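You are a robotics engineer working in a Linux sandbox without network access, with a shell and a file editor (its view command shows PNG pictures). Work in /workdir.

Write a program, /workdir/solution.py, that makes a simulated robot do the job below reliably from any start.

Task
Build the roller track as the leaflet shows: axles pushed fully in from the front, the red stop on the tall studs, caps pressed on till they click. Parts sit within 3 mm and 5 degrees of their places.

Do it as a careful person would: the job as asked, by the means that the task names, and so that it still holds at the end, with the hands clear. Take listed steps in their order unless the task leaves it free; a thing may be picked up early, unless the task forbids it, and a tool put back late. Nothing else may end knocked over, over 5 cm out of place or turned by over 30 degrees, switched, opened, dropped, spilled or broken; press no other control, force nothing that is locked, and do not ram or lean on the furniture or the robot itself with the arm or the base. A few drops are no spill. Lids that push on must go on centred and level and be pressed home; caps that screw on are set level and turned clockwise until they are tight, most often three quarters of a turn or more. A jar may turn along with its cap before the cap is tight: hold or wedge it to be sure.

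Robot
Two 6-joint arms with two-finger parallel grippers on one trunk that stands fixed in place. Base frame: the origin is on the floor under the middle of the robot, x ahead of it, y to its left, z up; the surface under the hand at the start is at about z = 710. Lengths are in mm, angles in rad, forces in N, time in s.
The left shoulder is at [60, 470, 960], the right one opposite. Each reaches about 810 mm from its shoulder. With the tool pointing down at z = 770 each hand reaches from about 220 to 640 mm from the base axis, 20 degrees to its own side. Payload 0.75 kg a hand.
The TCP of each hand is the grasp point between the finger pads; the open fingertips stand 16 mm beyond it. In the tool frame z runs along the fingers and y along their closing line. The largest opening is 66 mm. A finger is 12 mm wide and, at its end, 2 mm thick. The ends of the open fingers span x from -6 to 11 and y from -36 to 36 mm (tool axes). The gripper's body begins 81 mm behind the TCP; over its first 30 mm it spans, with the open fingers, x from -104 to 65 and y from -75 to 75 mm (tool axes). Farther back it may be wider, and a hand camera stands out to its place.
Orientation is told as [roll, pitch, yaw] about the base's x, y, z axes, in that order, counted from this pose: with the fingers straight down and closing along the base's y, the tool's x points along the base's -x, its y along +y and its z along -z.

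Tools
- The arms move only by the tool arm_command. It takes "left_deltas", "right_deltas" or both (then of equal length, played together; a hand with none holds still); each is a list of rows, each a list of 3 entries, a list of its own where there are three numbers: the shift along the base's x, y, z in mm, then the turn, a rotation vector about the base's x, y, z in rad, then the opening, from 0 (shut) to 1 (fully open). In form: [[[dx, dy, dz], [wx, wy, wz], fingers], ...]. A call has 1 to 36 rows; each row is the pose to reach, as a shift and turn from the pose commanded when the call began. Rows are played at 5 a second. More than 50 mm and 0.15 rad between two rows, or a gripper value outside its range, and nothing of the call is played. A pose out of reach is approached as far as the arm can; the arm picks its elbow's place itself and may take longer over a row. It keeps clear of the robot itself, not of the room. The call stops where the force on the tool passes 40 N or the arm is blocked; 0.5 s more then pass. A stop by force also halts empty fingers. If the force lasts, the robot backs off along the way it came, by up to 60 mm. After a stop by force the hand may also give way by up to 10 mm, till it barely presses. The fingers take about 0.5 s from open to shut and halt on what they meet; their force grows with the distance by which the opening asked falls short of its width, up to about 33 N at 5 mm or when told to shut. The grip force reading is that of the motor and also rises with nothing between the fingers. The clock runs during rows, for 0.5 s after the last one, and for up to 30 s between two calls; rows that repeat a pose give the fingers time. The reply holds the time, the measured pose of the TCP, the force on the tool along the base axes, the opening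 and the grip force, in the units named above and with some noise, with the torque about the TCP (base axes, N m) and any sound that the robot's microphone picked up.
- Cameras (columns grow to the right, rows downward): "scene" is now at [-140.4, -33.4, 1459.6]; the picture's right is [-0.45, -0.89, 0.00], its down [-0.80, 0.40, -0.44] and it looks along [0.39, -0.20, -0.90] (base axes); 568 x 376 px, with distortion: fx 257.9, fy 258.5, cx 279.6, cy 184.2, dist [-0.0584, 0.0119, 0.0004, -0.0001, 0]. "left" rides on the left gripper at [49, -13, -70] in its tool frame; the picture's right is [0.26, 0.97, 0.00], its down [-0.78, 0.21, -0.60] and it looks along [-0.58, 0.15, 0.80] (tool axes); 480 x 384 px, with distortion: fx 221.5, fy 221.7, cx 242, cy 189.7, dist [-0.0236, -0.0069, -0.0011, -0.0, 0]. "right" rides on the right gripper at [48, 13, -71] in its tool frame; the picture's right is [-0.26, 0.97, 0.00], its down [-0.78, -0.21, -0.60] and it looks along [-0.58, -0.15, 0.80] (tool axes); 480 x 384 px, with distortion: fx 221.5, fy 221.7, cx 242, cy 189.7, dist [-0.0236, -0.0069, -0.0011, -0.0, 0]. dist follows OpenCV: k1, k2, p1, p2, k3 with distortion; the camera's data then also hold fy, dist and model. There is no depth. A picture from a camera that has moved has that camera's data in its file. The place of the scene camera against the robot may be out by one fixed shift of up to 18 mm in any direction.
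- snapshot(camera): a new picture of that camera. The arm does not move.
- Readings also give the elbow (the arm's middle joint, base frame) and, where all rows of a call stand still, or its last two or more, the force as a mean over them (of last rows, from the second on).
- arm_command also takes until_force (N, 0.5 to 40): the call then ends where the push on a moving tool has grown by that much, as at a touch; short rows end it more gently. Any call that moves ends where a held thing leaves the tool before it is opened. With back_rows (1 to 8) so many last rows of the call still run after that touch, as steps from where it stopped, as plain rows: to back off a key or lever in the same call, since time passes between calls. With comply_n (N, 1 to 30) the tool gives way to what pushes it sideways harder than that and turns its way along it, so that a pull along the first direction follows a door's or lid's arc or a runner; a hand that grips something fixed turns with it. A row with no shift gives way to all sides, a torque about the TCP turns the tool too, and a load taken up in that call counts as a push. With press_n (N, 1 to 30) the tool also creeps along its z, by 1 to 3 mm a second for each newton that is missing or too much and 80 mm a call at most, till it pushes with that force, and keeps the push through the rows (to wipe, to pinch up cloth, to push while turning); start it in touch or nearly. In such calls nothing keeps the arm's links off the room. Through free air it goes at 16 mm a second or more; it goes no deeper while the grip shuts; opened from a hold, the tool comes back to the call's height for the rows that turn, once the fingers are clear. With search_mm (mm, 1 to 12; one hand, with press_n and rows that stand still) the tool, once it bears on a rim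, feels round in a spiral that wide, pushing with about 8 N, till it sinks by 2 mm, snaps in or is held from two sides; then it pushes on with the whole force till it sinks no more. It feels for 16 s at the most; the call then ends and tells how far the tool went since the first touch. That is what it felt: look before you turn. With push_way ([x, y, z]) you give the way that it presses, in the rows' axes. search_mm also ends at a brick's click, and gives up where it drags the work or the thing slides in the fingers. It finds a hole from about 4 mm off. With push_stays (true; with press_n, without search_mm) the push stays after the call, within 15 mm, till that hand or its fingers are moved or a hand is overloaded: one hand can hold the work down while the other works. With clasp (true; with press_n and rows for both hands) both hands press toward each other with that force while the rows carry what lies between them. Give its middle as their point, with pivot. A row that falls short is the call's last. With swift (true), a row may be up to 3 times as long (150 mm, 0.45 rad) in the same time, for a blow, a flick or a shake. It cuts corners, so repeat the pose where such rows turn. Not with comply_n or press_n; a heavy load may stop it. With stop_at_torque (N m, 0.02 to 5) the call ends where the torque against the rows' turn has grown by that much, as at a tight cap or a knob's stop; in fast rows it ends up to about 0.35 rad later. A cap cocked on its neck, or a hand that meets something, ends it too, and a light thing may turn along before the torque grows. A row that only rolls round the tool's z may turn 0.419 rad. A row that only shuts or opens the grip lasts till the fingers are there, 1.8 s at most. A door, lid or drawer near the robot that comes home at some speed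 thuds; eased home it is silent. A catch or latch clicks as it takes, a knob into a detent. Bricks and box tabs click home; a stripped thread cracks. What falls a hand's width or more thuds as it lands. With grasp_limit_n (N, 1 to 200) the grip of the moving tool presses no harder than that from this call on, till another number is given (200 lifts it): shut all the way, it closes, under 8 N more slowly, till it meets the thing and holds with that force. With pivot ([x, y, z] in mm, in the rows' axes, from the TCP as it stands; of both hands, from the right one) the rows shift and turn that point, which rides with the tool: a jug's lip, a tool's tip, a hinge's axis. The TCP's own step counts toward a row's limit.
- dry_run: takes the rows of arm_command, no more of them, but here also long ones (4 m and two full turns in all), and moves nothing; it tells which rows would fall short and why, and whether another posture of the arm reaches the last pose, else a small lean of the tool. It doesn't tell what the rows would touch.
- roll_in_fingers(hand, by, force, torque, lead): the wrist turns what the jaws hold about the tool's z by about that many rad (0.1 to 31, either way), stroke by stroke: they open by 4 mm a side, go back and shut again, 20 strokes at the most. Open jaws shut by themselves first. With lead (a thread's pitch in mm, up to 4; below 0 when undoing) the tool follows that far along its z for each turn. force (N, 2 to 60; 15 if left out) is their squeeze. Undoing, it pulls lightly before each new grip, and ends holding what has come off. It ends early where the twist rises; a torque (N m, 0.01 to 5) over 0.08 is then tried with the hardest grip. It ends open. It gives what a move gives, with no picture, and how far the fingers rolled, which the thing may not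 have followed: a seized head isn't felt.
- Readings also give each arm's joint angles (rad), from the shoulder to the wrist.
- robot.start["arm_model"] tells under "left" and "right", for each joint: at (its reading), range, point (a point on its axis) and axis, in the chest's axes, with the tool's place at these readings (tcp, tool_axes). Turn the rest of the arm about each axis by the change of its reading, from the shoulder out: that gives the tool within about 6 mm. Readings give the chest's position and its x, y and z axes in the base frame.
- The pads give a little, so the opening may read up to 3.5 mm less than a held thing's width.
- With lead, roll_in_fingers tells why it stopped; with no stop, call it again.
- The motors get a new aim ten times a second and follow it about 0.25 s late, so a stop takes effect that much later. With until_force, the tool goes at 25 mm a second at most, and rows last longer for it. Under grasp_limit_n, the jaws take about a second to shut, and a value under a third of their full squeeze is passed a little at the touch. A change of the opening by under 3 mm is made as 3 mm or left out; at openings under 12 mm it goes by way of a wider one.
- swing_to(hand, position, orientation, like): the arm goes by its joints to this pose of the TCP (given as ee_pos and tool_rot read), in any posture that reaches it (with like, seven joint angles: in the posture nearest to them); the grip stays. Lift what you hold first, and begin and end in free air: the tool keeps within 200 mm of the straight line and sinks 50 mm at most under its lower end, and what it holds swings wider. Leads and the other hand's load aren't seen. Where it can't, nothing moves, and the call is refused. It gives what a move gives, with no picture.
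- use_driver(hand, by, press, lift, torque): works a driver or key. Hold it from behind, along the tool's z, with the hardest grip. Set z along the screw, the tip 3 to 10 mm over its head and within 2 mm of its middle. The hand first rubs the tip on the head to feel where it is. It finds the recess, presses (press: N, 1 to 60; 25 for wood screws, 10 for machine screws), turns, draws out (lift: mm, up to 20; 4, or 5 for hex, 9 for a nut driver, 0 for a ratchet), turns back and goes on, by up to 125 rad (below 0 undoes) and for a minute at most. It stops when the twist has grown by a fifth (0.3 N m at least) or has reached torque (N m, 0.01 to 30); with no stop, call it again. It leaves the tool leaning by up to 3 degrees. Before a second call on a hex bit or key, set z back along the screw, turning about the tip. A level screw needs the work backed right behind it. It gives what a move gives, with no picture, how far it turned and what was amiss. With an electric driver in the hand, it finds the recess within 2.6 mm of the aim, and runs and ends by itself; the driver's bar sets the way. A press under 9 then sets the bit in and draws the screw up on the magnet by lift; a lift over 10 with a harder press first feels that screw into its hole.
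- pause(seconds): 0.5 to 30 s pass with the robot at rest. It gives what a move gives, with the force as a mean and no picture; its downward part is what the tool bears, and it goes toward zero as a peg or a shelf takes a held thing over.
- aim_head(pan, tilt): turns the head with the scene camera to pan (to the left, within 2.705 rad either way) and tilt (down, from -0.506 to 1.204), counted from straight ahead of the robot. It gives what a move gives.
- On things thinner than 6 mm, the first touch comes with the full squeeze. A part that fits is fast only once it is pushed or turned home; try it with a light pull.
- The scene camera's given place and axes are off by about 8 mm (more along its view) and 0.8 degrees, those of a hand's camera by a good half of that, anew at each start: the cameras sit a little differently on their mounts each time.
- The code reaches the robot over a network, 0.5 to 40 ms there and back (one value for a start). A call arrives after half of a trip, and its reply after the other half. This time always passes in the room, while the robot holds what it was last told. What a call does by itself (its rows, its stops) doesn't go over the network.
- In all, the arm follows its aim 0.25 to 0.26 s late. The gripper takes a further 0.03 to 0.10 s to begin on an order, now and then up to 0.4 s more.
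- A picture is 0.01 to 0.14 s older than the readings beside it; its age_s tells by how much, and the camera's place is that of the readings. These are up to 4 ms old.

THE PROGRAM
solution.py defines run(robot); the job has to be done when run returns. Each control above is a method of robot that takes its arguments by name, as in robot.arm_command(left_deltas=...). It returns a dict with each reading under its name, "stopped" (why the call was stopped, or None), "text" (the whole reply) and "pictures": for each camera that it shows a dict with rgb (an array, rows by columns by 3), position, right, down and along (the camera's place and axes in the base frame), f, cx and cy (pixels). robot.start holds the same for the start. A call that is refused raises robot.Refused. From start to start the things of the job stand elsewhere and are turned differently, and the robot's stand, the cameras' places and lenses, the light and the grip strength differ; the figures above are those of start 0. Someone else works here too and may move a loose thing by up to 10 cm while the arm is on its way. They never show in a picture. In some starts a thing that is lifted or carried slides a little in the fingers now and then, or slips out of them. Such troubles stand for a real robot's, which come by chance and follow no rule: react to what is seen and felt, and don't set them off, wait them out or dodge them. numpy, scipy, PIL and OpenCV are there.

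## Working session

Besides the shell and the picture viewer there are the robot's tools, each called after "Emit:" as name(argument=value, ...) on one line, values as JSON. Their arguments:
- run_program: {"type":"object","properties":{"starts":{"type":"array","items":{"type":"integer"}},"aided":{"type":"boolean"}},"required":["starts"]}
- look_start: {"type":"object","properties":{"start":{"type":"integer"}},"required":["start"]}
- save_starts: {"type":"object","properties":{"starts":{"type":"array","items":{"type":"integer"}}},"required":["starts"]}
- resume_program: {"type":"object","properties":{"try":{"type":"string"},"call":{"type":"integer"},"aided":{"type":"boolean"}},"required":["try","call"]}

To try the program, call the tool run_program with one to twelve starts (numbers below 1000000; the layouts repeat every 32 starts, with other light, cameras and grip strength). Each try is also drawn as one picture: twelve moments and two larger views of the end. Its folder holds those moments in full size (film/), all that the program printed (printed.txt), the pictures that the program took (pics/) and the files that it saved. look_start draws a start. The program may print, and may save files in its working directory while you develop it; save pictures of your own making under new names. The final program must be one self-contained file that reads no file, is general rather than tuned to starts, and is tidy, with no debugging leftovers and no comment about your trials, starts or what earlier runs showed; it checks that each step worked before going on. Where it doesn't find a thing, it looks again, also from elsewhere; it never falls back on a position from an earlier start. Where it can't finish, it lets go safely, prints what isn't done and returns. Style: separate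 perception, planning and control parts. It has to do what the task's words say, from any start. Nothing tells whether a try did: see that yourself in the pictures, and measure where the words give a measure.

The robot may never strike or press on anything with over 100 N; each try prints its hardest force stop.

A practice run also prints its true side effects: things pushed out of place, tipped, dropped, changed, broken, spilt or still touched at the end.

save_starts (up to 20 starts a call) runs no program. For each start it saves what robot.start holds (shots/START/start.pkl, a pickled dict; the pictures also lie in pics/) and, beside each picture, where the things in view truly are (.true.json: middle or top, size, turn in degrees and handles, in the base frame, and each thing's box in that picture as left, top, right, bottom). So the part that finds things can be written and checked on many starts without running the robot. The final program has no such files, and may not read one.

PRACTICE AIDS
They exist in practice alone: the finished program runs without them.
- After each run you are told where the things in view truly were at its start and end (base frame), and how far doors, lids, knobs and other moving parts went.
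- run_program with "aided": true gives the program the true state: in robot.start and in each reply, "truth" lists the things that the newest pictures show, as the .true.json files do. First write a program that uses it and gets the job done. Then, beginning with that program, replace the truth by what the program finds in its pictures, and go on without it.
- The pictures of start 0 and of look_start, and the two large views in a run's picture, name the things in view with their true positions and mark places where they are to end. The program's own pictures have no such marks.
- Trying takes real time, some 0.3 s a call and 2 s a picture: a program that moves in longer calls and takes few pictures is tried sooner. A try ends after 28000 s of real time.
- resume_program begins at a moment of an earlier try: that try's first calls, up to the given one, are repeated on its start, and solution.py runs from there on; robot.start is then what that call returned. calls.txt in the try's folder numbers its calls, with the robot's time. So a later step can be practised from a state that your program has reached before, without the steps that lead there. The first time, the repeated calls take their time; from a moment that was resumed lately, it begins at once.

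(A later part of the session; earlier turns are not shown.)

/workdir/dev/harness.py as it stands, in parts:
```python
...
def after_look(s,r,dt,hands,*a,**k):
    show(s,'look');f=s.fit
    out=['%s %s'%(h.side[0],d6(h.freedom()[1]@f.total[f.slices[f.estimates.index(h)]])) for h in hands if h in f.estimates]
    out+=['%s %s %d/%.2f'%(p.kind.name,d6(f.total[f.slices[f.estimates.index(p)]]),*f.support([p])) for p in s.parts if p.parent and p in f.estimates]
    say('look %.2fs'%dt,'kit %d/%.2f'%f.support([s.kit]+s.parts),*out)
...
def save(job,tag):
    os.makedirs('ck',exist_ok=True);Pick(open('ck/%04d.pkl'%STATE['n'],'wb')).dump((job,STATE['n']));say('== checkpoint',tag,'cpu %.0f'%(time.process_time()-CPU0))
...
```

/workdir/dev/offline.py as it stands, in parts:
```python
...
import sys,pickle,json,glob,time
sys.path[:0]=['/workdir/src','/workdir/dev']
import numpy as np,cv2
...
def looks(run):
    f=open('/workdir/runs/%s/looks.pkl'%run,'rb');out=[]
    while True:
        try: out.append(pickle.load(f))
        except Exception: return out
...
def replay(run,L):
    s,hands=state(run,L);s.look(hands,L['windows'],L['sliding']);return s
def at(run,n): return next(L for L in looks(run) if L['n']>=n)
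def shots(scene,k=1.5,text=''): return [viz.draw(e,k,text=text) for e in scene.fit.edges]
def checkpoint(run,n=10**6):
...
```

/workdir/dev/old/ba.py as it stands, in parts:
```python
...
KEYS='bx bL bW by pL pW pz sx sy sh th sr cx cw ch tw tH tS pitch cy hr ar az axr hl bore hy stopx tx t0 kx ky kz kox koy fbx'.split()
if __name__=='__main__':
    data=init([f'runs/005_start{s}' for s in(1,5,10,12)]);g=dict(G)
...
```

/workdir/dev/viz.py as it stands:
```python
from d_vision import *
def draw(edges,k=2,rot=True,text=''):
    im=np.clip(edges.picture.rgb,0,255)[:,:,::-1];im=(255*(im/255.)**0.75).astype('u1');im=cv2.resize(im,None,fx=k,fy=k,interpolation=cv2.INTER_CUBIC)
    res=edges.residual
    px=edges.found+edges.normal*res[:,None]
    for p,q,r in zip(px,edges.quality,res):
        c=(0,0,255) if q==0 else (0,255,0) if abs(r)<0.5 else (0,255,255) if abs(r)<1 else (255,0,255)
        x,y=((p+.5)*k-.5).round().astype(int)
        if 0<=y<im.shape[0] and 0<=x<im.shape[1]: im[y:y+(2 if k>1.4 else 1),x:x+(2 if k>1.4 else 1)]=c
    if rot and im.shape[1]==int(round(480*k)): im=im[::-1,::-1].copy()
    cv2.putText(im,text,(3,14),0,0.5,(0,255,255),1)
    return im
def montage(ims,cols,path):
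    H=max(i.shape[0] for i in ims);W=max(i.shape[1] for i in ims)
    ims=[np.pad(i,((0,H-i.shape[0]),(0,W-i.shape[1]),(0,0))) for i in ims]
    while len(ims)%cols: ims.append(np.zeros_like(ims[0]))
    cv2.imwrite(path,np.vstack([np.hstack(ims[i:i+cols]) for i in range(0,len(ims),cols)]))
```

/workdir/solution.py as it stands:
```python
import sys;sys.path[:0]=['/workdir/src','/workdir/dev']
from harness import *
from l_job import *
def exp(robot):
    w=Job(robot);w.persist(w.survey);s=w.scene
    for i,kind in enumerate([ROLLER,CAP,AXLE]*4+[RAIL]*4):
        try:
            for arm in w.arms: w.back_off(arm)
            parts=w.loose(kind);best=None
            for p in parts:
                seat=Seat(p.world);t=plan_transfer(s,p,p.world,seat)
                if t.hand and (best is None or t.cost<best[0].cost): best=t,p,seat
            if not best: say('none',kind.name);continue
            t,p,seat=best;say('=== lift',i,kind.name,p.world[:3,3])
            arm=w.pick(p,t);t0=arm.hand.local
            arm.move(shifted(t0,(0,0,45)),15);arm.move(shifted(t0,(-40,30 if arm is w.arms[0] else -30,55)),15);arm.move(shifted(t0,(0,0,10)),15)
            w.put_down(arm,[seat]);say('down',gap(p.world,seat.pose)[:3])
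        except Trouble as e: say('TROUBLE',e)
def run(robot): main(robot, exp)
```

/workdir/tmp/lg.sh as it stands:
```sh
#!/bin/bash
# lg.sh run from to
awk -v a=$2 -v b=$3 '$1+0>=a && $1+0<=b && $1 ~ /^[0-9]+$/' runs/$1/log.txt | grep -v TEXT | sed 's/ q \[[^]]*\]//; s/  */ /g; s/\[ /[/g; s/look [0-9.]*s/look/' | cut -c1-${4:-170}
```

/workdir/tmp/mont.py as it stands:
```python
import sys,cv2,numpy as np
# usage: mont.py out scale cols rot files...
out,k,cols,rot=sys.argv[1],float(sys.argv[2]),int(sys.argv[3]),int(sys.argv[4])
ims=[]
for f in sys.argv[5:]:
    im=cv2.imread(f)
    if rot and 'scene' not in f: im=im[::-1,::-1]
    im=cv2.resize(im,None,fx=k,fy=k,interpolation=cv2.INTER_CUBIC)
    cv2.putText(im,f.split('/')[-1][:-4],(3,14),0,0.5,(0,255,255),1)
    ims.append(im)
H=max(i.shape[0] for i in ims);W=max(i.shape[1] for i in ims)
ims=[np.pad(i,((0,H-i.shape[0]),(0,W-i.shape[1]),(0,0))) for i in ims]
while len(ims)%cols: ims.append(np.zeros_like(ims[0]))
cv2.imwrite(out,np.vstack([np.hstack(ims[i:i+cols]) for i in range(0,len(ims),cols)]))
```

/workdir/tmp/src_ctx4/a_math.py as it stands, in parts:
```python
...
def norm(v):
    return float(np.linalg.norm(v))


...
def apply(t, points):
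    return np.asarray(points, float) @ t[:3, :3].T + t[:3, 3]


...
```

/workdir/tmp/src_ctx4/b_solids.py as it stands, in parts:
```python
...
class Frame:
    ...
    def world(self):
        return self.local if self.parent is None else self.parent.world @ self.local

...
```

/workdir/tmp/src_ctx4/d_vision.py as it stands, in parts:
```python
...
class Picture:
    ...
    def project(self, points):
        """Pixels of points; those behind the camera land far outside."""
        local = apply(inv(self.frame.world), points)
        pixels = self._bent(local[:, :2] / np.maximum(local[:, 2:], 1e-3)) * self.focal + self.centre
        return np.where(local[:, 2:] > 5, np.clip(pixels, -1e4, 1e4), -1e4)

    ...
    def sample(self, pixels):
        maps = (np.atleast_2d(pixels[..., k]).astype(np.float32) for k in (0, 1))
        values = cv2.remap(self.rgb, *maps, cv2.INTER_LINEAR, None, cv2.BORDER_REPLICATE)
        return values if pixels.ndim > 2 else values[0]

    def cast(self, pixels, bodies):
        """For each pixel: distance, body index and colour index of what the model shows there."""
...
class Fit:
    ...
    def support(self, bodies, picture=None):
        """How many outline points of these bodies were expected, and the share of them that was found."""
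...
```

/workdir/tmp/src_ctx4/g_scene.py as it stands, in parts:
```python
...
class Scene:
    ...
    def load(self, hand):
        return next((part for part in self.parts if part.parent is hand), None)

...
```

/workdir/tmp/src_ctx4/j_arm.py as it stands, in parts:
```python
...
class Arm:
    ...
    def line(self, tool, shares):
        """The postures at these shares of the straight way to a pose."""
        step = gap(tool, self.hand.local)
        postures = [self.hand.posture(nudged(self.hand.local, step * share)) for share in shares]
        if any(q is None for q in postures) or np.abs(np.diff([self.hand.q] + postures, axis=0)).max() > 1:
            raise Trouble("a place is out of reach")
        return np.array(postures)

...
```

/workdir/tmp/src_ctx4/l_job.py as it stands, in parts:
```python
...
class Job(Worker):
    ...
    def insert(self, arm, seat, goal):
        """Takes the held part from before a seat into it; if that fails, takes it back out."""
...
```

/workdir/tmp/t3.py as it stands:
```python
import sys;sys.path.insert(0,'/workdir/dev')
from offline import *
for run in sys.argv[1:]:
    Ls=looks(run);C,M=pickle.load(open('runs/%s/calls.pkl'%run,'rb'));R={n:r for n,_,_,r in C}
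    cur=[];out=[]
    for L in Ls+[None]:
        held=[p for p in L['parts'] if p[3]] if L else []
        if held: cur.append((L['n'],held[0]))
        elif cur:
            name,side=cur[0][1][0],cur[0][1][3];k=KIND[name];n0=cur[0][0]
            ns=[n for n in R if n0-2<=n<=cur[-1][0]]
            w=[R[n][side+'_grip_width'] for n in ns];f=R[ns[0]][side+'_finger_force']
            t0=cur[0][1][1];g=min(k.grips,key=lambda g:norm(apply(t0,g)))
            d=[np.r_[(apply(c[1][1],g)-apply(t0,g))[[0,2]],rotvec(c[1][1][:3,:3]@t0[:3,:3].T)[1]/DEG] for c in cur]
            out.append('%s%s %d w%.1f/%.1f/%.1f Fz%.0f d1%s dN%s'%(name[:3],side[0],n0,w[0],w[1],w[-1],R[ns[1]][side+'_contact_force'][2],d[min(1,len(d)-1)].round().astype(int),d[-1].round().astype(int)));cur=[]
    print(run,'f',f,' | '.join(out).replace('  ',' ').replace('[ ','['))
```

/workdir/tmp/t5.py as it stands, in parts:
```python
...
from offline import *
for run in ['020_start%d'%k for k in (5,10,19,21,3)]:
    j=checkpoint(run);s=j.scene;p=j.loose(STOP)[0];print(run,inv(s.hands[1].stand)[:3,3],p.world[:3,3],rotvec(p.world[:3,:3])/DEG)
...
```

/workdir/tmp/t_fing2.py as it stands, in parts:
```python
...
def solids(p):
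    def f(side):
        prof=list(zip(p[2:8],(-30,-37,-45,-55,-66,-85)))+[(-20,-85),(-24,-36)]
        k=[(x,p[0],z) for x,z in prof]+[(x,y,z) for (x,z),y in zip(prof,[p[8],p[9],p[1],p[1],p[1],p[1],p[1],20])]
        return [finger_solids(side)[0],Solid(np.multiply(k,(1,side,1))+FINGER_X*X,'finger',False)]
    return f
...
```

```bash
cd /workdir; python3 tmp/t3.py 021_start{14,21,46,53}; for s in 14 21 46 53; do echo == $s; grep "TROUBLE\|STOPPED\|relocate\|none" runs/021_start$s/log.txt | cut -c1-140 | head -20; done
```

```text
021_start14 f 21.6 roll 32 w29.3/29.3/29.3 Fz-4 d1[0 -1 0] dN[0 -1 0] | capl 61 w16.7/16.7/16.7 Fz-3 d1[-3 0 -1] dN[-2 -1 -3] | axlr 87 w14.4/14.4/14.4 Fz-5 d1[0 0 0] dN[4 0 -2] | roll 116 w29.3/29.3/29.3 Fz-4 d1[0 -1 0] dN[0 -1 0] | capl 145 w16.7/16.7/16.7 Fz-3 d1[-2 0 0] dN[-2 0 0] | axlr 173 w14.4/14.4/14.4 Fz-4 d1[0 0 0] dN[5 -2 0] | roll 202 w28.9/28.9/28.9 Fz-4 d1[0 0 0] dN[0 0 0] | capl 231 w16.7/16.7/16.7 Fz-4 d1[-1 0 1] dN[-1 0 1] | axlr 260 w14.4/14.4/65.7 Fz-4 d1[0 0 0] dN[-3 15 15]
021_start21 f 32.9 roll 32 w28.8/28.8/28.8 Fz-4 d1[-1 -1 0] dN[-1 -1 0] | capl 61 w16.8/16.8/16.8 Fz-4 d1[0 0 -1] dN[1 0 -1] | axlr 87 w14.4/14.4/14.4 Fz-5 d1[0 -1 -2] dN[0 -1 -1] | roll 116 w28.8/28.8/28.8 Fz-4 d1[0 0 0] dN[0 0 0] | capl 145 w16.6/16.6/16.6 Fz-4 d1[-1 0 -1] dN[-1 0 -1] | axlr 171 w14.4/14.4/14.4 Fz-4 d1[-1 -1 -2] dN[-2 -1 -2] | roll 200 w28.8/28.8/28.8 Fz-4 d1[1 0 0] dN[1 1 0] | capl 229 w16.6/16.6/16.6 Fz-3 d1[-2 0 0] dN[-1 -2 0] | axlr 257 w14.4/14.4/14.4 Fz-5 d1[-1 0 -1] dN[-1 0 -1] | roll 286 w28.6/28.6/28.6 Fz-4 d1[-1 -1 0] dN[-1 -1 0] | capl 312 w16.6/16.6/16.6 Fz-4 d1[-1 -1 -1] dN[-1 -1 -1] | axlr 341 w14.5/14.5/14.5 Fz-5 d1[1 0 -2] dN[0 0 -1] | rair 371 w13.7/13.7/13.7 Fz-6 d1[0 0 -1] dN[0 0 -1] | rair 400 w13.7/13.7/13.7 Fz-5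 d1[0 0 0] dN[1 0 0] | rair 428 w13.7/13.7/13.7 Fz-5 d1[0 0 0] dN[1 -1 -1] | rair 456 w13.7/13.7/13.7 Fz-6 d1[0 0 0] dN[0 0 0]
021_start46 f 32.8 roll 32 w28.9/28.9/28.9 Fz-4 d1[0 -1 0] dN[0 -1 0] | capl 61 w16.9/16.9/16.9 Fz-3 d1[-1 0 -1] dN[-1 0 -1] | axlr 90 w14.3/14.3/14.3 Fz-5 d1[-2 1 -1] dN[-1 0 -3] | roll 122 w28.9/28.9/28.9 Fz-3 d1[0 0 0] dN[0 1 0] | capl 151 w16.9/16.9/16.9 Fz-4 d1[-1 0 1] dN[-1 0 1] | axlr 179 w14.3/14.3/14.3 Fz-5 d1[-1 0 -1] dN[0 0 -2] | roll 208 w28.6/28.6/28.6 Fz-4 d1[0 -1 0] dN[0 -1 0] | capl 237 w16.9/16.9/16.9 Fz-4 d1[0 0 0] dN[0 0 0] | axlr 263 w14.3/14.3/14.3 Fz-4 d1[-2 2 -1] dN[-2 2 0] | roll 291 w28.1/28.1/28.1 Fz-3 d1[0 0 0] dN[0 0 0] | capl 320 w16.9/16.9/16.9 Fz-4 d1[0 0 0] dN[0 0 0] | axlr 348 w14.3/14.3/14.3 Fz-3 d1[-1 0 0] dN[-1 1 0] | rair 378 w13.8/13.8/13.8 Fz-6 d1[0 5 0] dN[1 5 0] | rair 407 w13.8/13.8/13.8 Fz-6 d1[-1 0 0] dN[0 0 0] | rair 435 w13.8/13.8/13.8 Fz-6 d1[-2 0 0] dN[0 0 0] | rair 463 w13.8/13.8/13.8 Fz-6 d1[-2 0 0] dN[0 0 0]
021_start53 f 26.7 roll 32 w28.9/28.9/28.9 Fz-3 d1[-1 -1 0] dN[-1 -1 0] | capl 60 w17.1/17.1/17.1 Fz-4 d1[0 -1 0] dN[0 -1 1] | axlr 89 w14.4/14.4/14.4 Fz-4 d1[0 0 1] dN[0 0 1] | roll 118 w28.3/28.3/28.3 Fz-4 d1[-1 0 0] dN[-1 0 0] | capl 146 w16.5/16.5/65.5 Fz-4 d1[3 -7 -2] dN[3 -7 -2] | axlr 226 w14.6/14.6/14.6 Fz-4 d1[-1 0 0] dN[-1 0 0] | roll 258 w28.7/28.7/28.7 Fz-4 d1[0 -1 0] dN[0 -1 0] | capl 286 w16.7/16.7/16.7 Fz-4 d1[0 0 0] dN[0 0 0] | axlr 315 w14.6/14.6/14.6 Fz-5 d1[-2 1 1] dN[-2 1 0] | rair 345 w13.9/13.9/13.9 Fz-6 d1[0 0 0] dN[-1 0 0] | rair 371 w13.9/13.9/13.9 Fz-6 d1[2 1 0] dN[2 1 0] | rair 399 w13.9/13.9/13.9 Fz-6 d1[0 0 0] dN[0 0 0] | rair 427 w13.9/13.9/13.9 Fz-5 d1[0 0 0] dN[0 0 0]
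== 14
  71   96.2 relocate cap 59 0.29 -> 59 0.31 score 0.45 [ 0. -0. -0.] [-0.  -1.6  0. ]
  87  114.9 relocate axle 0 0.0 -> 0 0.0 score 0.12 [ 0. -0.  0.] [0. 0. 0.]
 154  181.2 relocate cap 56 0.23 -> 55 0.24 score 0.17 [-0.1 -0.   0.1] [-0.  1.  0.]
 157  182.3 relocate cap 56 0.23 -> 55 0.25 score 0.15 [ 0.4 -0.  -0.5] [ 0.  -1.5  0. ]
 173  200.1 relocate axle 0 0.0 -> 0 0.0 score 0.12 [ 0. -0.  0.] [-0.  0.  0.]
 241  269.5 relocate cap 65 0.26 -> 66 0.18 score 0.44 [-0.8 -0.   1.1] [ 0.   2.7 -0. ]
 244  270.6 relocate cap 58 0.28 -> 61 0.28 score 0.36 [-0.4 -0.   0.8] [ 0.  -0.8 -0. ]
 260  288.7 relocate axle 0 0.0 -> 0 0.0 score 0.12 [-0.  0. -0.] [ 0. -0.  0.]
 274  302.8 STOPPED arm_command stopped in row 2 (right hand): the force on the tool passed its limit at 47 N (the readings are from after t
 275  303.6 TROUBLE the right arm was stopped: stopped in row 2 (right hand): the force on the tool passed its limit at 47 N (the readings a
 329  353.7 relocate cap 52 0.31 -> 53 0.3 score 0.06 [ 0.  0. -0.] [ 0.   0.2 -0. ]
 332  354.8 relocate cap 52 0.27 -> 51 0.24 score 0.16 [-0.1  0.   0. ] [-0.  -1.4  0. ]
 348  371.2 relocate axle 0 0.0 -> 0 0.0 score 0.12 [ 0. -0. -0.] [-0. -0.  0.]
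 371  395.9 TROUBLE no clear way was found
 372  396.9 TROUBLE no clear way was found
 373  397.9 TROUBLE no clear way was found
 374  398.9 TROUBLE no clear way was found
== 21
  71   84.1 relocate cap 59 0.36 -> 62 0.34 score 0.32 [-0.1  0.   0.2] [-0.   0.4  0. ]
 155  168.6 relocate cap 52 0.1 -> 61 0.1 score 0.19 [-14.1   0.  -12.6] [-0.   2.4  0. ]
 235  245.1 relocate cap 55 0.35 -> 58 0.36 score 0.37 [ 0.1 -0.  -0.2] [-0.  -0.5 -0. ]
 238  247.2 relocate cap 46 0.28 -> 46 0.33 score 0.24 [0.3 0.  0.5] [-0.  -1.7  0. ]
 241  248.2 relocate cap 40 0.25 -> 36 0.31 score 0.23 [ 0.2 -0.   0.6] [ 0.  -0.6 -0. ]
 322  330.4 relocate cap 51 0.1 -> 59 0.08 score 0.17 [-12.8  -0.  -10.8] [-0.  -3.1  0. ]
 325  331.4 relocate cap 52 0.08 -> 63 0.06 score 0.15 [-13.2   0.  -13.2] [ 0.  -4.7 -0. ]
== 46
  68   89.8 relocate cap 70 0.29 -> 53 0.13 score 0.46 [3.4 0.  1.2] [ -0.  -20.6   0. ]
  71   91.4 relocate cap 65 0.06 -> 66 0.05 score 0.24 [ 0.2  0.  -0.1] [-0.  0.  0.]
  74   92.5 relocate cap 58 0.07 -> 53 0.09 score 0.35 [ 0.1  0.  -0. ] [ 0.  -0.5  0. ]
 151  166.8 relocate cap 52 0.31 -> 32 0.28 score 0.15 [1.2 0.  7.6] [ -0.  -31.3  -0. ]
 157  172.8 relocate cap 59 0.19 -> 61 0.11 score 0.35 [ 2.8 -0.   9.1] [  0.  -12.4  -0. ]
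 160  174.9 relocate cap 59 0.05 -> 58 0.05 score 0.15 [-0.2 -0.   0.1] [-0.   0.5  0. ]
 163  176.0 relocate cap 45 0.07 -> 54 0.04 score 0.29 [-8.7 -0.  -6.8] [-0.  -0.4  0. ]
 244  259.5 relocate cap 69 0.2 -> 60 0.13 score 0.28 [2.9 0.  7.6] [ 0.   2.5 -0. ]
 247  261.0 relocate cap 63 0.06 -> 57 0.07 score 0.09 [ 0.7  0.  -0.6] [-0.  -0.2 -0. ]
 320  326.9 relocate cap 52 0.31 -> 66 0.14 score 0.02 [-10.8  -0.  -24.1] [ 0.  -2.9 -0. ]
 326  332.1 relocate cap 63 0.21 -> 54 0.02 score 0.18 [-17.7   0.  -12.9] [ 0.   1.3 -0. ]
 329  334.1 relocate cap 64 0.06 -> 63 0.05 score 0.01 [ 0.2 -0.  -0.2] [ 0.  -0.3 -0. ]
 332  335.2 relocate cap 58 0.05 -> 58 0.05 score 0.17 [-0. -0.  0.] [ 0.  -0.8 -0. ]
== 53
 149  159.6 TROUBLE there is no place to put the cap down
 215  218.7 relocate cap 60 0.0 -> 50 0.14 score 0.18 [-1.2 17.6  0. ] [-0.1  0.   0.1]
 215  218.7 TROUBLE the cap is no longer where it was
 296  292.4 relocate cap 63 0.29 -> 57 0.12 score 0.27 [-3.9 -0.  -5. ] [-0.   2.6 -0. ]
 299  293.6 relocate cap 64 0.39 -> 54 0.2 score 0.27 [-4.2 -0.  -5.5] [-0.   0.8  0. ]
```

```bash
cd /workdir; sed -i 's/\[ROLLER,CAP,AXLE\]\*4+\[RAIL\]\*4/[RAIL]*9/; s/arm.move(shifted(t0,(0,0,45)),15);.*/arm.move(shifted(t0,(-30,30,0)),8);w.look_at_load(arm,[arm.hand],(8,5,3,2),1.5);arm.move(shifted(t0,(-30,-30,0)),20);arm.move(shifted(t0,(0,0,0)),15);w.look_at_load(arm,[arm.hand],(8,5,3,2),1.5)/' solution.py; cat solution.py | tail -8
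```

```text
                if t.hand and (best is None or t.cost<best[0].cost): best=t,p,seat
            if not best: say('none',kind.name);continue
            t,p,seat=best;say('=== lift',i,kind.name,p.world[:3,3])
            arm=w.pick(p,t);t0=arm.hand.local
            arm.move(shifted(t0,(-30,30,0)),8);w.look_at_load(arm,[arm.hand],(8,5,3,2),1.5);arm.move(shifted(t0,(-30,-30,0)),20);arm.move(shifted(t0,(0,0,0)),15);w.look_at_load(arm,[arm.hand],(8,5,3,2),1.5)
            w.put_down(arm,[seat]);say('down',gap(p.world,seat.pose)[:3])
        except Trouble as e: say('TROUBLE',e)
def run(robot): main(robot, exp)
```

Emit:
run_program(starts=[14,21,46])

```text
start 14: the program ran to its end; ended at 174 s after 215 calls; force stops 0; side effects: none; picture: runs/022_start14/film.png
truly, at the start (base frame, mm): blue side rail middle [258.0, -205.0, 743.0], turned -90.0 degrees; blue side rail middle [318.0, -229.0, 743.0], turned 94.0 degrees; orange roller middle [289.0, 111.0, 737.0], turned -90.0 degrees; headed axle middle [304.0, -420.0, 734.0], turned -90.0 degrees; orange roller middle [289.0, 53.0, 737.0], turned -90.0 degrees; headed axle middle [304.0, -470.0, 734.0], turned -90.0 degrees; orange roller middle [288.0, -5.0, 737.0], turned -90.0 degrees; headed axle middle [304.0, -520.0, 734.0], turned -90.0 degrees; orange roller middle [401.0, 111.0, 737.0], turned -90.0 degrees; headed axle middle [456.0, -420.0, 734.0], turned -90.0 degrees; orange roller middle [401.0, 53.0, 737.0], turned -90.0 degrees; headed axle middle [456.0, -470.0, 734.0], turned -90.0 degrees; orange roller middle [400.0, -5.0, 737.0], turned -90.0 degrees; headed axle middle [456.0, -520.0, 734.0], turned -90.0 degrees; red end stop middle [521.0, -205.0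, 733.0], turned -90.0 degrees; yellow stud cap middle [499.0, 115.0, 730.0], turned -90.0 degrees
truly, at the end (base frame, mm): blue side rail middle [258.0, -205.0, 743.0], turned -89.0 degrees; blue side rail middle [316.0, -228.0, 743.0], turned 95.0 degrees; orange roller middle [289.0, 111.0, 737.0], turned -90.0 degrees; headed axle middle [304.0, -420.0, 734.0], turned -90.0 degrees; orange roller middle [289.0, 53.0, 737.0], turned -90.0 degrees; headed axle middle [304.0, -470.0, 734.0], turned -90.0 degrees; orange roller middle [289.0, -5.0, 737.0], turned -90.0 degrees; headed axle middle [304.0, -520.0, 734.0], turned -90.0 degrees; orange roller middle [401.0, 111.0, 737.0], turned -90.0 degrees; headed axle middle [456.0, -420.0, 734.0], turned -90.0 degrees; orange roller middle [401.0, 53.0, 737.0], turned -90.0 degrees; headed axle middle [456.0, -470.0, 734.0], turned -90.0 degrees; orange roller middle [401.0, -5.0, 737.0], turned -90.0 degrees; headed axle middle [456.0, -520.0, 734.0], turned -90.0 degrees; red end stop middle [521.0, -205.0, 733.0], turned -90.0 degrees; yellow stud cap middle [499.0, 115.0, 730.0], turned -90.0 degrees

start 21: the program ran to its end; ended at 218 s after 295 calls; force stops 0; side effects: none; picture: runs/022_start21/film.png
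truly, at the start (base frame, mm): blue side rail middle [358.0, -155.0, 743.0], turned -90.0 degrees; blue side rail middle [320.0, 58.0, 743.0], turned -92.0 degrees; orange roller middle [389.0, 161.0, 737.0], turned -90.0 degrees; headed axle middle [404.0, -370.0, 734.0], turned -90.0 degrees; orange roller middle [389.0, 103.0, 737.0], turned -90.0 degrees; headed axle middle [404.0, -420.0, 734.0], turned -90.0 degrees; orange roller middle [389.0, 45.0, 737.0], turned -90.0 degrees; headed axle middle [404.0, -470.0, 734.0], turned -90.0 degrees; orange roller middle [501.0, 161.0, 737.0], turned -90.0 degrees; headed axle middle [556.0, -370.0, 734.0], turned -90.0 degrees; orange roller middle [501.0, 103.0, 737.0], turned -90.0 degrees; headed axle middle [556.0, -420.0, 734.0], turned -90.0 degrees; orange roller middle [501.0, 45.0, 737.0], turned -90.0 degrees; headed axle middle [556.0, -470.0, 734.0], turned -90.0 degrees; red end stop middle [621.0, -155.0, 733.0], turned -90.0 degrees; yellow stud cap middle [599.0, 165.0, 730.0], turned -90.0 degrees
truly, at the end (base frame, mm): blue side rail middle [353.0, -143.0, 743.0], turned -90.0 degrees; blue side rail middle [190.0, 79.0, 53.0], turned -38.0 degrees; orange roller middle [389.0, 161.0, 737.0], turned -90.0 degrees; headed axle middle [404.0, -370.0, 734.0], turned -90.0 degrees; orange roller middle [389.0, 103.0, 737.0], turned -90.0 degrees; headed axle middle [404.0, -420.0, 734.0], turned -90.0 degrees; orange roller middle [389.0, 45.0, 737.0], turned -90.0 degrees; headed axle middle [404.0, -470.0, 734.0], turned -90.0 degrees; orange roller middle [501.0, 161.0, 737.0], turned -90.0 degrees; headed axle middle [556.0, -370.0, 734.0], turned -90.0 degrees; orange roller middle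 [501.0, 103.0, 737.0], turned -90.0 degrees; headed axle middle [556.0, -420.0, 734.0], turned -90.0 degrees; orange roller middle [501.0, 45.0, 737.0], turned -90.0 degrees; headed axle middle [556.0, -470.0, 734.0], turned -90.0 degrees; red end stop middle [621.0, -155.0, 733.0], turned -90.0 degrees; yellow stud cap middle [599.0, 165.0, 730.0], turned -90.0 degrees

start 46: the program ran to its end; ended at 220 s after 289 calls; force stops 0; side effects: none; picture: runs/022_start46/film.png
truly, at the start (base frame, mm): blue side rail middle [259.0, -205.0, 743.0], turned -90.0 degrees; blue side rail middle [318.0, -229.0, 743.0], turned 94.0 degrees; orange roller middle [289.0, 111.0, 737.0], turned -90.0 degrees; headed axle middle [304.0, -419.0, 734.0], turned -90.0 degrees; orange roller middle [289.0, 53.0, 737.0], turned -90.0 degrees; headed axle middle [304.0, -469.0, 734.0], turned -90.0 degrees; orange roller middle [289.0, -5.0, 737.0], turned -90.0 degrees; headed axle middle [304.0, -519.0, 734.0], turned -90.0 degrees; orange roller middle [401.0, 111.0, 737.0], turned -90.0 degrees; headed axle middle [456.0, -419.0, 734.0], turned -90.0 degrees; orange roller middle [401.0, 53.0, 737.0], turned -90.0 degrees; headed axle middle [456.0, -469.0, 734.0], turned -90.0 degrees; orange roller middle [401.0, -5.0, 737.0], turned -90.0 degrees; headed axle middle [456.0, -519.0, 734.0], turned -90.0 degrees; red end stop middle [522.0, -205.0, 733.0], turned -90.0 degrees; yellow stud cap middle [499.0, 115.0, 730.0], turned -90.0 degrees
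truly, at the end (base frame, mm): blue side rail middle [258.0, -205.0, 743.0], turned -90.0 degrees; blue side rail middle [323.0, -223.0, 743.0], turned 94.0 degrees; orange roller middle [289.0, 111.0, 737.0], turned -90.0 degrees; headed axle middle [304.0, -419.0, 734.0], turned -90.0 degrees; orange roller middle [289.0, 53.0, 737.0], turned -90.0 degrees; headed axle middle [304.0, -469.0, 734.0], turned -90.0 degrees; orange roller middle [289.0, -5.0, 737.0], turned -90.0 degrees; headed axle middle [304.0, -519.0, 734.0], turned -90.0 degrees; orange roller middle [401.0, 111.0, 737.0], turned -90.0 degrees; headed axle middle [456.0, -419.0, 734.0], turned -90.0 degrees; orange roller middle [401.0, 53.0, 737.0], turned -90.0 degrees; headed axle middle [456.0, -469.0, 734.0], turned -90.0 degrees; orange roller middle [401.0, -5.0, 737.0], turned -90.0 degrees; headed axle middle [456.0, -519.0, 734.0], turned -90.0 degrees; red end stop middle [522.0, -205.0, 733.0], turned -90.0 degrees; yellow stud cap middle [499.0, 115.0, 730.0], turned -90.0 degrees
```

```bash
cd /workdir; python3 tmp/t3.py 022_start{14,21,46}; for s in 14 21 46; do echo == $s; grep "TROUBLE\|STOPPED\|relocate\|none\|heard\|=== lift" runs/022_start$s/log.txt | cut -c1-130 | head -30; done
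```

```text
022_start14 f 22.1 rair 32 w13.7/13.7/13.7 Fz-7 d1[0 -1 1] dN[0 -1 0] | rair 63 w14.1/13.7/13.7 Fz-6 d1[0 0 -1] dN[0 0 0] | rair 93 w13.7/13.7/13.7 Fz-6 d1[1 0 0] dN[1 0 0] | rair 123 w13.7/13.7/13.7 Fz-6 d1[0 -1 0] dN[-1 -1 0] | rair 153 w13.7/13.7/13.7 Fz-6 d1[0 0 0] dN[0 0 0] | rair 183 w14.1/13.7/13.7 Fz-6 d1[0 0 0] dN[0 0 0] | rair 213 w13.7/14.4/14.4 Fz-3 d1[0 0 0] dN[0 0 0]
022_start21 f 33.6 rair 32 w13.7/13.7/13.8 Fz-6 d1[2 1 2] dN[10 1 0] | rair 63 w13.7/13.7/13.7 Fz-6 d1[1 0 -1] dN[1 0 0] | rair 93 w13.7/13.7/13.7 Fz-6 d1[0 0 -1] dN[2 0 -1] | rair 123 w13.7/13.7/13.7 Fz-5 d1[0 1 0] dN[2 0 0] | rair 153 w13.7/13.7/13.7 Fz-6 d1[0 -1 0] dN[0 -1 0] | rair 183 w13.8/13.8/13.7 Fz-6 d1[1 0 0] dN[1 0 0] | rair 213 w13.7/13.7/13.7 Fz-6 d1[0 1 0] dN[2 0 0] | rair 243 w13.7/13.7/13.8 Fz-6 d1[1 0 -1] dN[2 -1 -1] | rair 276 w13.7/13.7/13.7 Fz-7 d1[0 0 0] dN[3 -1 0]
022_start46 f 33.0 rair 32 w13.8/13.8/13.8 Fz-6 d1[-1 0 0] dN[0 0 0] | rair 63 w13.8/13.8/13.8 Fz-6 d1[-1 0 0] dN[1 0 0] | rair 93 w13.8/13.8/13.8 Fz-6 d1[-1 1 0] dN[0 0 0] | rair 123 w13.8/13.8/13.8 Fz-6 d1[-1 0 0] dN[0 0 0] | rair 153 w13.8/13.8/13.8 Fz-7 d1[-1 0 0] dN[1 0 0] | rair 183 w13.8/13.8/13.8 Fz-7 d1[-1 1 0] dN[1 0 0] | rair 213 w13.8/13.8/13.8 Fz-7 d1[-1 0 0] dN[1 3 0] | rair 243 w13.8/13.8/13.8 Fz-7 d1[-2 1 0] dN[1 0 0] | rair 273 w13.8/13.8/13.8 Fz-7 d1[-2 1 -1] dN[0 0 0]
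== 14
  21   40.7 === lift 0 rail [-100.9  -24.    21. ]
  52   69.6 === lift 1 rail [-101.1  -24.7   21.2]
  82   89.0 === lift 2 rail [-102.3  -25.    21.3]
 112  108.2 === lift 3 rail [-102.4  -26.    21.4]
 142  127.2 === lift 4 rail [-102.2  -24.8   21.4]
 172  145.7 === lift 5 rail [-102.3  -23.5   21.3]
 202  164.4 === lift 6 rail [-102.8  -22.5   21.3]
 214  172.5 STOPPED arm_command stopped in row 1 (right hand): the held thing left the tool; the commanded pose is now the measure
 214  172.5 TROUBLE the rail slipped out of the fingers
 215  173.7 none rail
 215  173.7 none rail
== 21
  21   37.0 === lift 0 rail [-160.4    8.5   22.1]
  35   50.6 TEXT arm_command heard: thud, thud
  52   66.8 === lift 1 rail [-161.1    9.6   20.7]
  82   85.7 === lift 2 rail [-162.     8.7   20.5]
 112  104.8 === lift 3 rail [-163.1    8.2   20.7]
 142  123.5 === lift 4 rail [-163.1    8.4   20.6]
 172  142.1 === lift 5 rail [-163.1    9.4   20.8]
 202  160.8 === lift 6 rail [-164.1    9.8   20.7]
 232  179.6 === lift 7 rail [-164.4   11.7   20.5]
 265  199.4 === lift 8 rail [-165.1   11.2   20.6]
== 46
  21   41.2 === lift 0 rail [-100.8  -24.    21.1]
  52   71.4 === lift 1 rail [-100.7  -24.7   20.9]
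  82   90.4 === lift 2 rail [-99.2 -24.1  20.9]
 112  108.8 === lift 3 rail [-99.4 -22.6  20.9]
 142  127.6 === lift 4 rail [-98.6 -22.2  21. ]
 172  146.3 === lift 5 rail [-98.7 -21.   21. ]
 202  164.9 === lift 6 rail [-97.2 -21.   21. ]
 232  183.6 === lift 7 rail [-96.4 -19.9  21. ]
 262  202.3 === lift 8 rail [-96.4 -19.3  21. ]
```

```bash
cd /workdir; python3 - <<'EOF'
import pickle,numpy as np
C,M=pickle.load(open('/workdir/runs/022_start14/calls.pkl','rb'))
for n,name,k,r in C:
    if n in (181,182,184,211,212,214,215): print(n,name,len(k.get('right_deltas',[])),r['time'],r['right_grip_width'],r['right_finger_force'],r['right_ee_pos'],r['right_contact_force'],r['stopped'])
C,M=pickle.load(open('/workdir/runs/020_start21/calls.pkl','rb'))
for n,name,k,r in C:
    if n in (31,32,34): print(n,name,len(k.get('right_deltas',[])),r['time'],r['right_grip_width'],r['right_finger_force'],r['right_ee_pos'],r['right_contact_force'],r['stopped'])
EOF
bash tmp/lg.sh 022_start14 206 215 150; python3 tmp/mont.py tmp/m.png 0.9 2 0 runs/022_start14/fit/{0183,0213}.jpg
```

```text
181 arm_command 1 151.6 14.1 21.7 [317.2, -226.5, 753.9] [0.2, -0.2, 6.8] None
182 arm_command 3 152.7 13.7 22.3 [316.8, -228.1, 778.6] [2.7, 2.7, -6.4] None
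184 arm_command 6 154.6 13.7 21.8 [285.8, -200.3, 777.6] [-2.9, -4.0, -0.2] None
211 arm_command 1 170.3 13.7 22.1 [316.6, -224.3, 753.8] [-3.6, -3.3, 8.4] None
212 arm_command 3 171.4 14.4 0.2 [317.7, -225.3, 778.8] [-1.2, -0.9, -3.4] None
214 arm_command 6 172.5 0.0 17.1 [317.5, -224.0, 780.4] [0.2, 0.7, -0.1] stopped in row 1 (right hand): the held thing left the tool; the commanded pose is now the measured one
215 arm_command 1 173.7 66.1 0.1 [317.6, -224.2, 780.4] [1.0, 0.2, -0.4] None
31 arm_command 1 46.0 13.7 32.8 [352.7, -152.7, 751.7] [-5.2, -5.6, 5.8] None
32 arm_command 3 47.1 13.3 33.5 [352.8, -152.4, 775.5] [3.5, 3.3, -6.0] None
34 arm_command 15 51.1 13.3 32.9 [564.7, -161.6, 865.9] [3.1, 0.6, 1.2] None
 206 166.9 look kit 1054/0.80 r [0.6 0.3 2.1 0.1 -0.1 -0.1]
 206 166.9 target rail 221/0.89 [-0.1 0.1 0. ]
 207 168.3 move r 3 miss [-0.8 -0.8 -0.5 -0.2 0.1 -0.1] F [-3.4, -1.5, 2.8] w 30.0
 208 168.3 look kit 586/0.65 r [0.4 -0.4 -0.9 -0.1 0. -0. ]
 208 168.3 close 244/0.71 [-0.6 -0.8 -1.7]
 209 169.2 move r 1 miss [0.3 0.2 0. -0.2 0.1 -0.1] F [-3.2, -3.2, 3.3] w 30.0
 210 169.2 look kit 549/0.61 r [-0.8 -0. -0.1 0. 0.1 0. ]
 210 169.2 close 243/0.63 [-0.6 0.1 -0.1]
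 212 171.4 move r 3 miss [0.7 -0.5 -0.3 0.2 0. -0.1] F [-1.2, -0.9, -3.4] w 14.4
 213 171.4 look kit 224/0.70 r [-0.3 -0.1 -1.7 -0.1 0.2 0.1] rail [1.1 -0. -1.9 -3.6 -1.1 0.8] 58/0.48
 214 172.5 STOPPED arm_command stopped in row 1 (right hand): the held thing left the tool; the commanded pose is now the measured one
 214 172.5 TROUBLE the rail slipped out of the fingers
 215 173.7 none rail
 215 173.7 none rail
 215 173.7 end cpu 34 ['VmHWM:\t 345220 kB\n']
```

View /workdir/tmp/m.png

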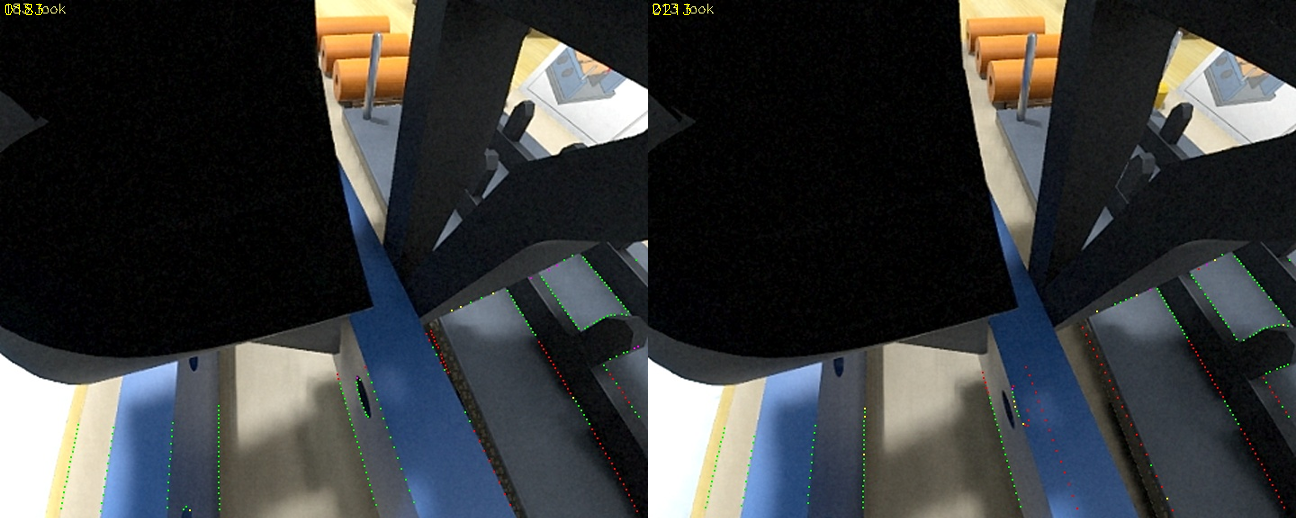

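```bash
cd /workdir
cat > tmp/crop_part.py <<'EOF'
import sys;sys.path.insert(0,'/workdir/dev')
from offline import *
def crops(s,p,text='',size=330,R=None):
    out=[]
    for e in s.fit.edges:
        pic=e.picture;c=pic.project(apply(p.world,p.kind.solids[0].centre)[None])[0];d=norm(pic.eye-p.world[:3,3])
        r=int(R or np.clip(221*min(p.kind.length,60)/d*1.1,25,110));k=size/(2*r)
        im=viz.draw(e,k,rot=False);x,y=((c+.5)*k).astype(int);im=np.pad(im,((size,size),(size,size),(0,0)))
        x,y=np.clip(x,0,im.shape[1]-2*size),np.clip(y,0,im.shape[0]-2*size)
        im=im[y+size//2:y+size//2+size,x+size//2:x+size//2+size][::-1,::-1].copy()
        cv2.putText(im,text+' %d/%.2f'%s.fit.support([p],pic),(3,14),0,0.45,(0,255,255),1);out.append(im)
    return out
if __name__=='__main__':
    ims=[]
    for a in sys.argv[1:]:
        run,n=a.split(':');run=run.replace('s','_start');s=replay(run,at(run,int(n)));p=next(p for p in s.parts if p.parent)
        ims+=crops(s,p,a)
    viz.montage(ims,4,'tmp/m.png')
EOF
python3 tmp/crop_part.py 021s46:71 021s46:160 021s21:155 021s14:241 021s53:296 020s3:170 021s53:146 021s14:87
```

```text
(no output)
```

View /workdir/tmp/m.png

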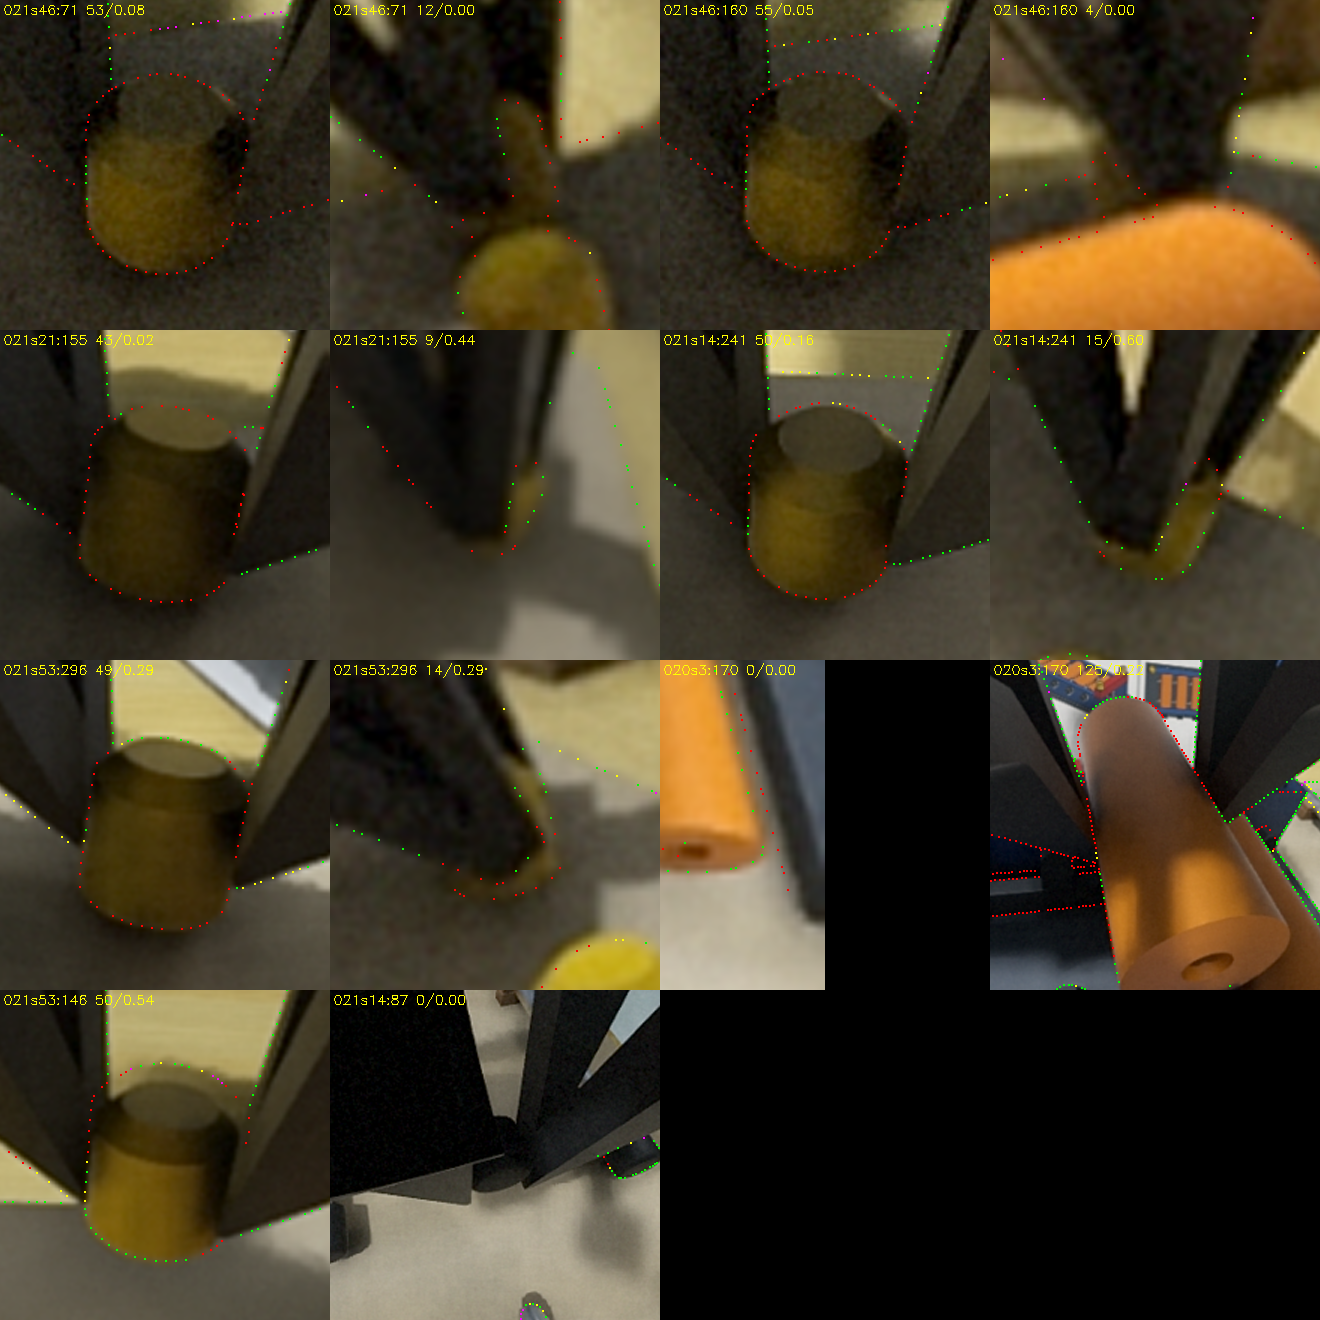

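```bash
cd /workdir; cat > tmp/t7.py <<'EOF'
import sys;sys.path.insert(0,'/workdir/dev')
from offline import *
rng=np.random.default_rng(0);D=[]
for run in ['020_start%d'%k for k in (1,3,4,5,7,10,11,14,19,21)]+['021_start%d'%k for k in (14,21,46,53)]:
    Ls=looks(run)
    for i in rng.permutation(len(Ls))[:45]:
        s=replay(run,Ls[i]);s.room.solids[0].colour='other'
        if s.fit.support([s.kit]+s.parts)[1]<0.6: continue
        for e in s.fit.edges:
            pic=e.picture;px=e.found+e.normal*e.residual[:,None]
            for sg,cl in ((-1,e.inner),(1,e.outer)):
                p=px+sg*2*e.normal;c=pic.cast(np.vstack([p-sg*e.normal,p+sg*e.normal]),s.bodies)[2].reshape(2,-1)
                v=sum(pic.sample(p+k*e.normal[:,::-1]*[0.8,-0.8]) for k in (-1,0,1))/3
                ok=(c[0]==cl)&(c[1]==cl)
                D.append(np.c_[v,cl,np.full(len(cl),int(run.split('t')[-1]))][ok])
np.save('tmp/colours.npy',np.vstack(D))
EOF
time python3 tmp/t7.py; cat > tmp/t8.py <<'EOF'
import sys;sys.path.insert(0,'/workdir/dev')
from offline import *
D=np.load('tmp/colours.npy');rgb=D[:,:3];l=np.log(rgb+8);F=np.c_[l[:,0]-l[:,1],l[:,2]-l[:,1],np.log(rgb.mean(1)+8)]
ims=[]
for k,name in enumerate(NAMES):
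    f=F[D[:,3]==k];row=[]
    for c in (0,1):
        H,_,_=np.histogram2d(f[:,c],f[:,2],bins=(110,80),range=((-2.2,1.8) if c else (-1,1.8),(2.1,5.6)))
        im=cv2.applyColorMap((255*(H/max(H.max(),1))**0.3).astype('u1')[::-1],cv2.COLORMAP_INFERNO);im=cv2.resize(im,None,fx=2,fy=2,interpolation=0)
        lo,hi=(-2.2,1.8) if c else (-1,1.8);P=lambda b,v:(int((b-2.1)/3.5*160),int((hi-v)/(hi-lo)*220))
        cv2.line(im,P(2.1,0),P(5.6,0),(90,90,90),1)
        for b in (3,4,5): cv2.line(im,P(b,lo),P(b,hi),(60,60,60),1)
        if k<len(COLOURS): cv2.ellipse(im,P(MEANS[k,2],MEANS[k,c]),(int(3*SPREADS[k,2]/3.5*160),int(3*SPREADS[k,c]/(hi-lo)*220)),0,0,360,(0,255,0),1)
        cv2.putText(im,'%s %s %d'%(name,'rb'[c],len(f)),(2,12),0,0.4,(255,255,255),1);row.append(im)
    ims.append(np.hstack(row))
viz.montage(ims,4,'tmp/m.png')
EOF
python3 tmp/t8.py
```

```text
real	1m51.991s
user	1m49.627s
sys	0m1.599s
```

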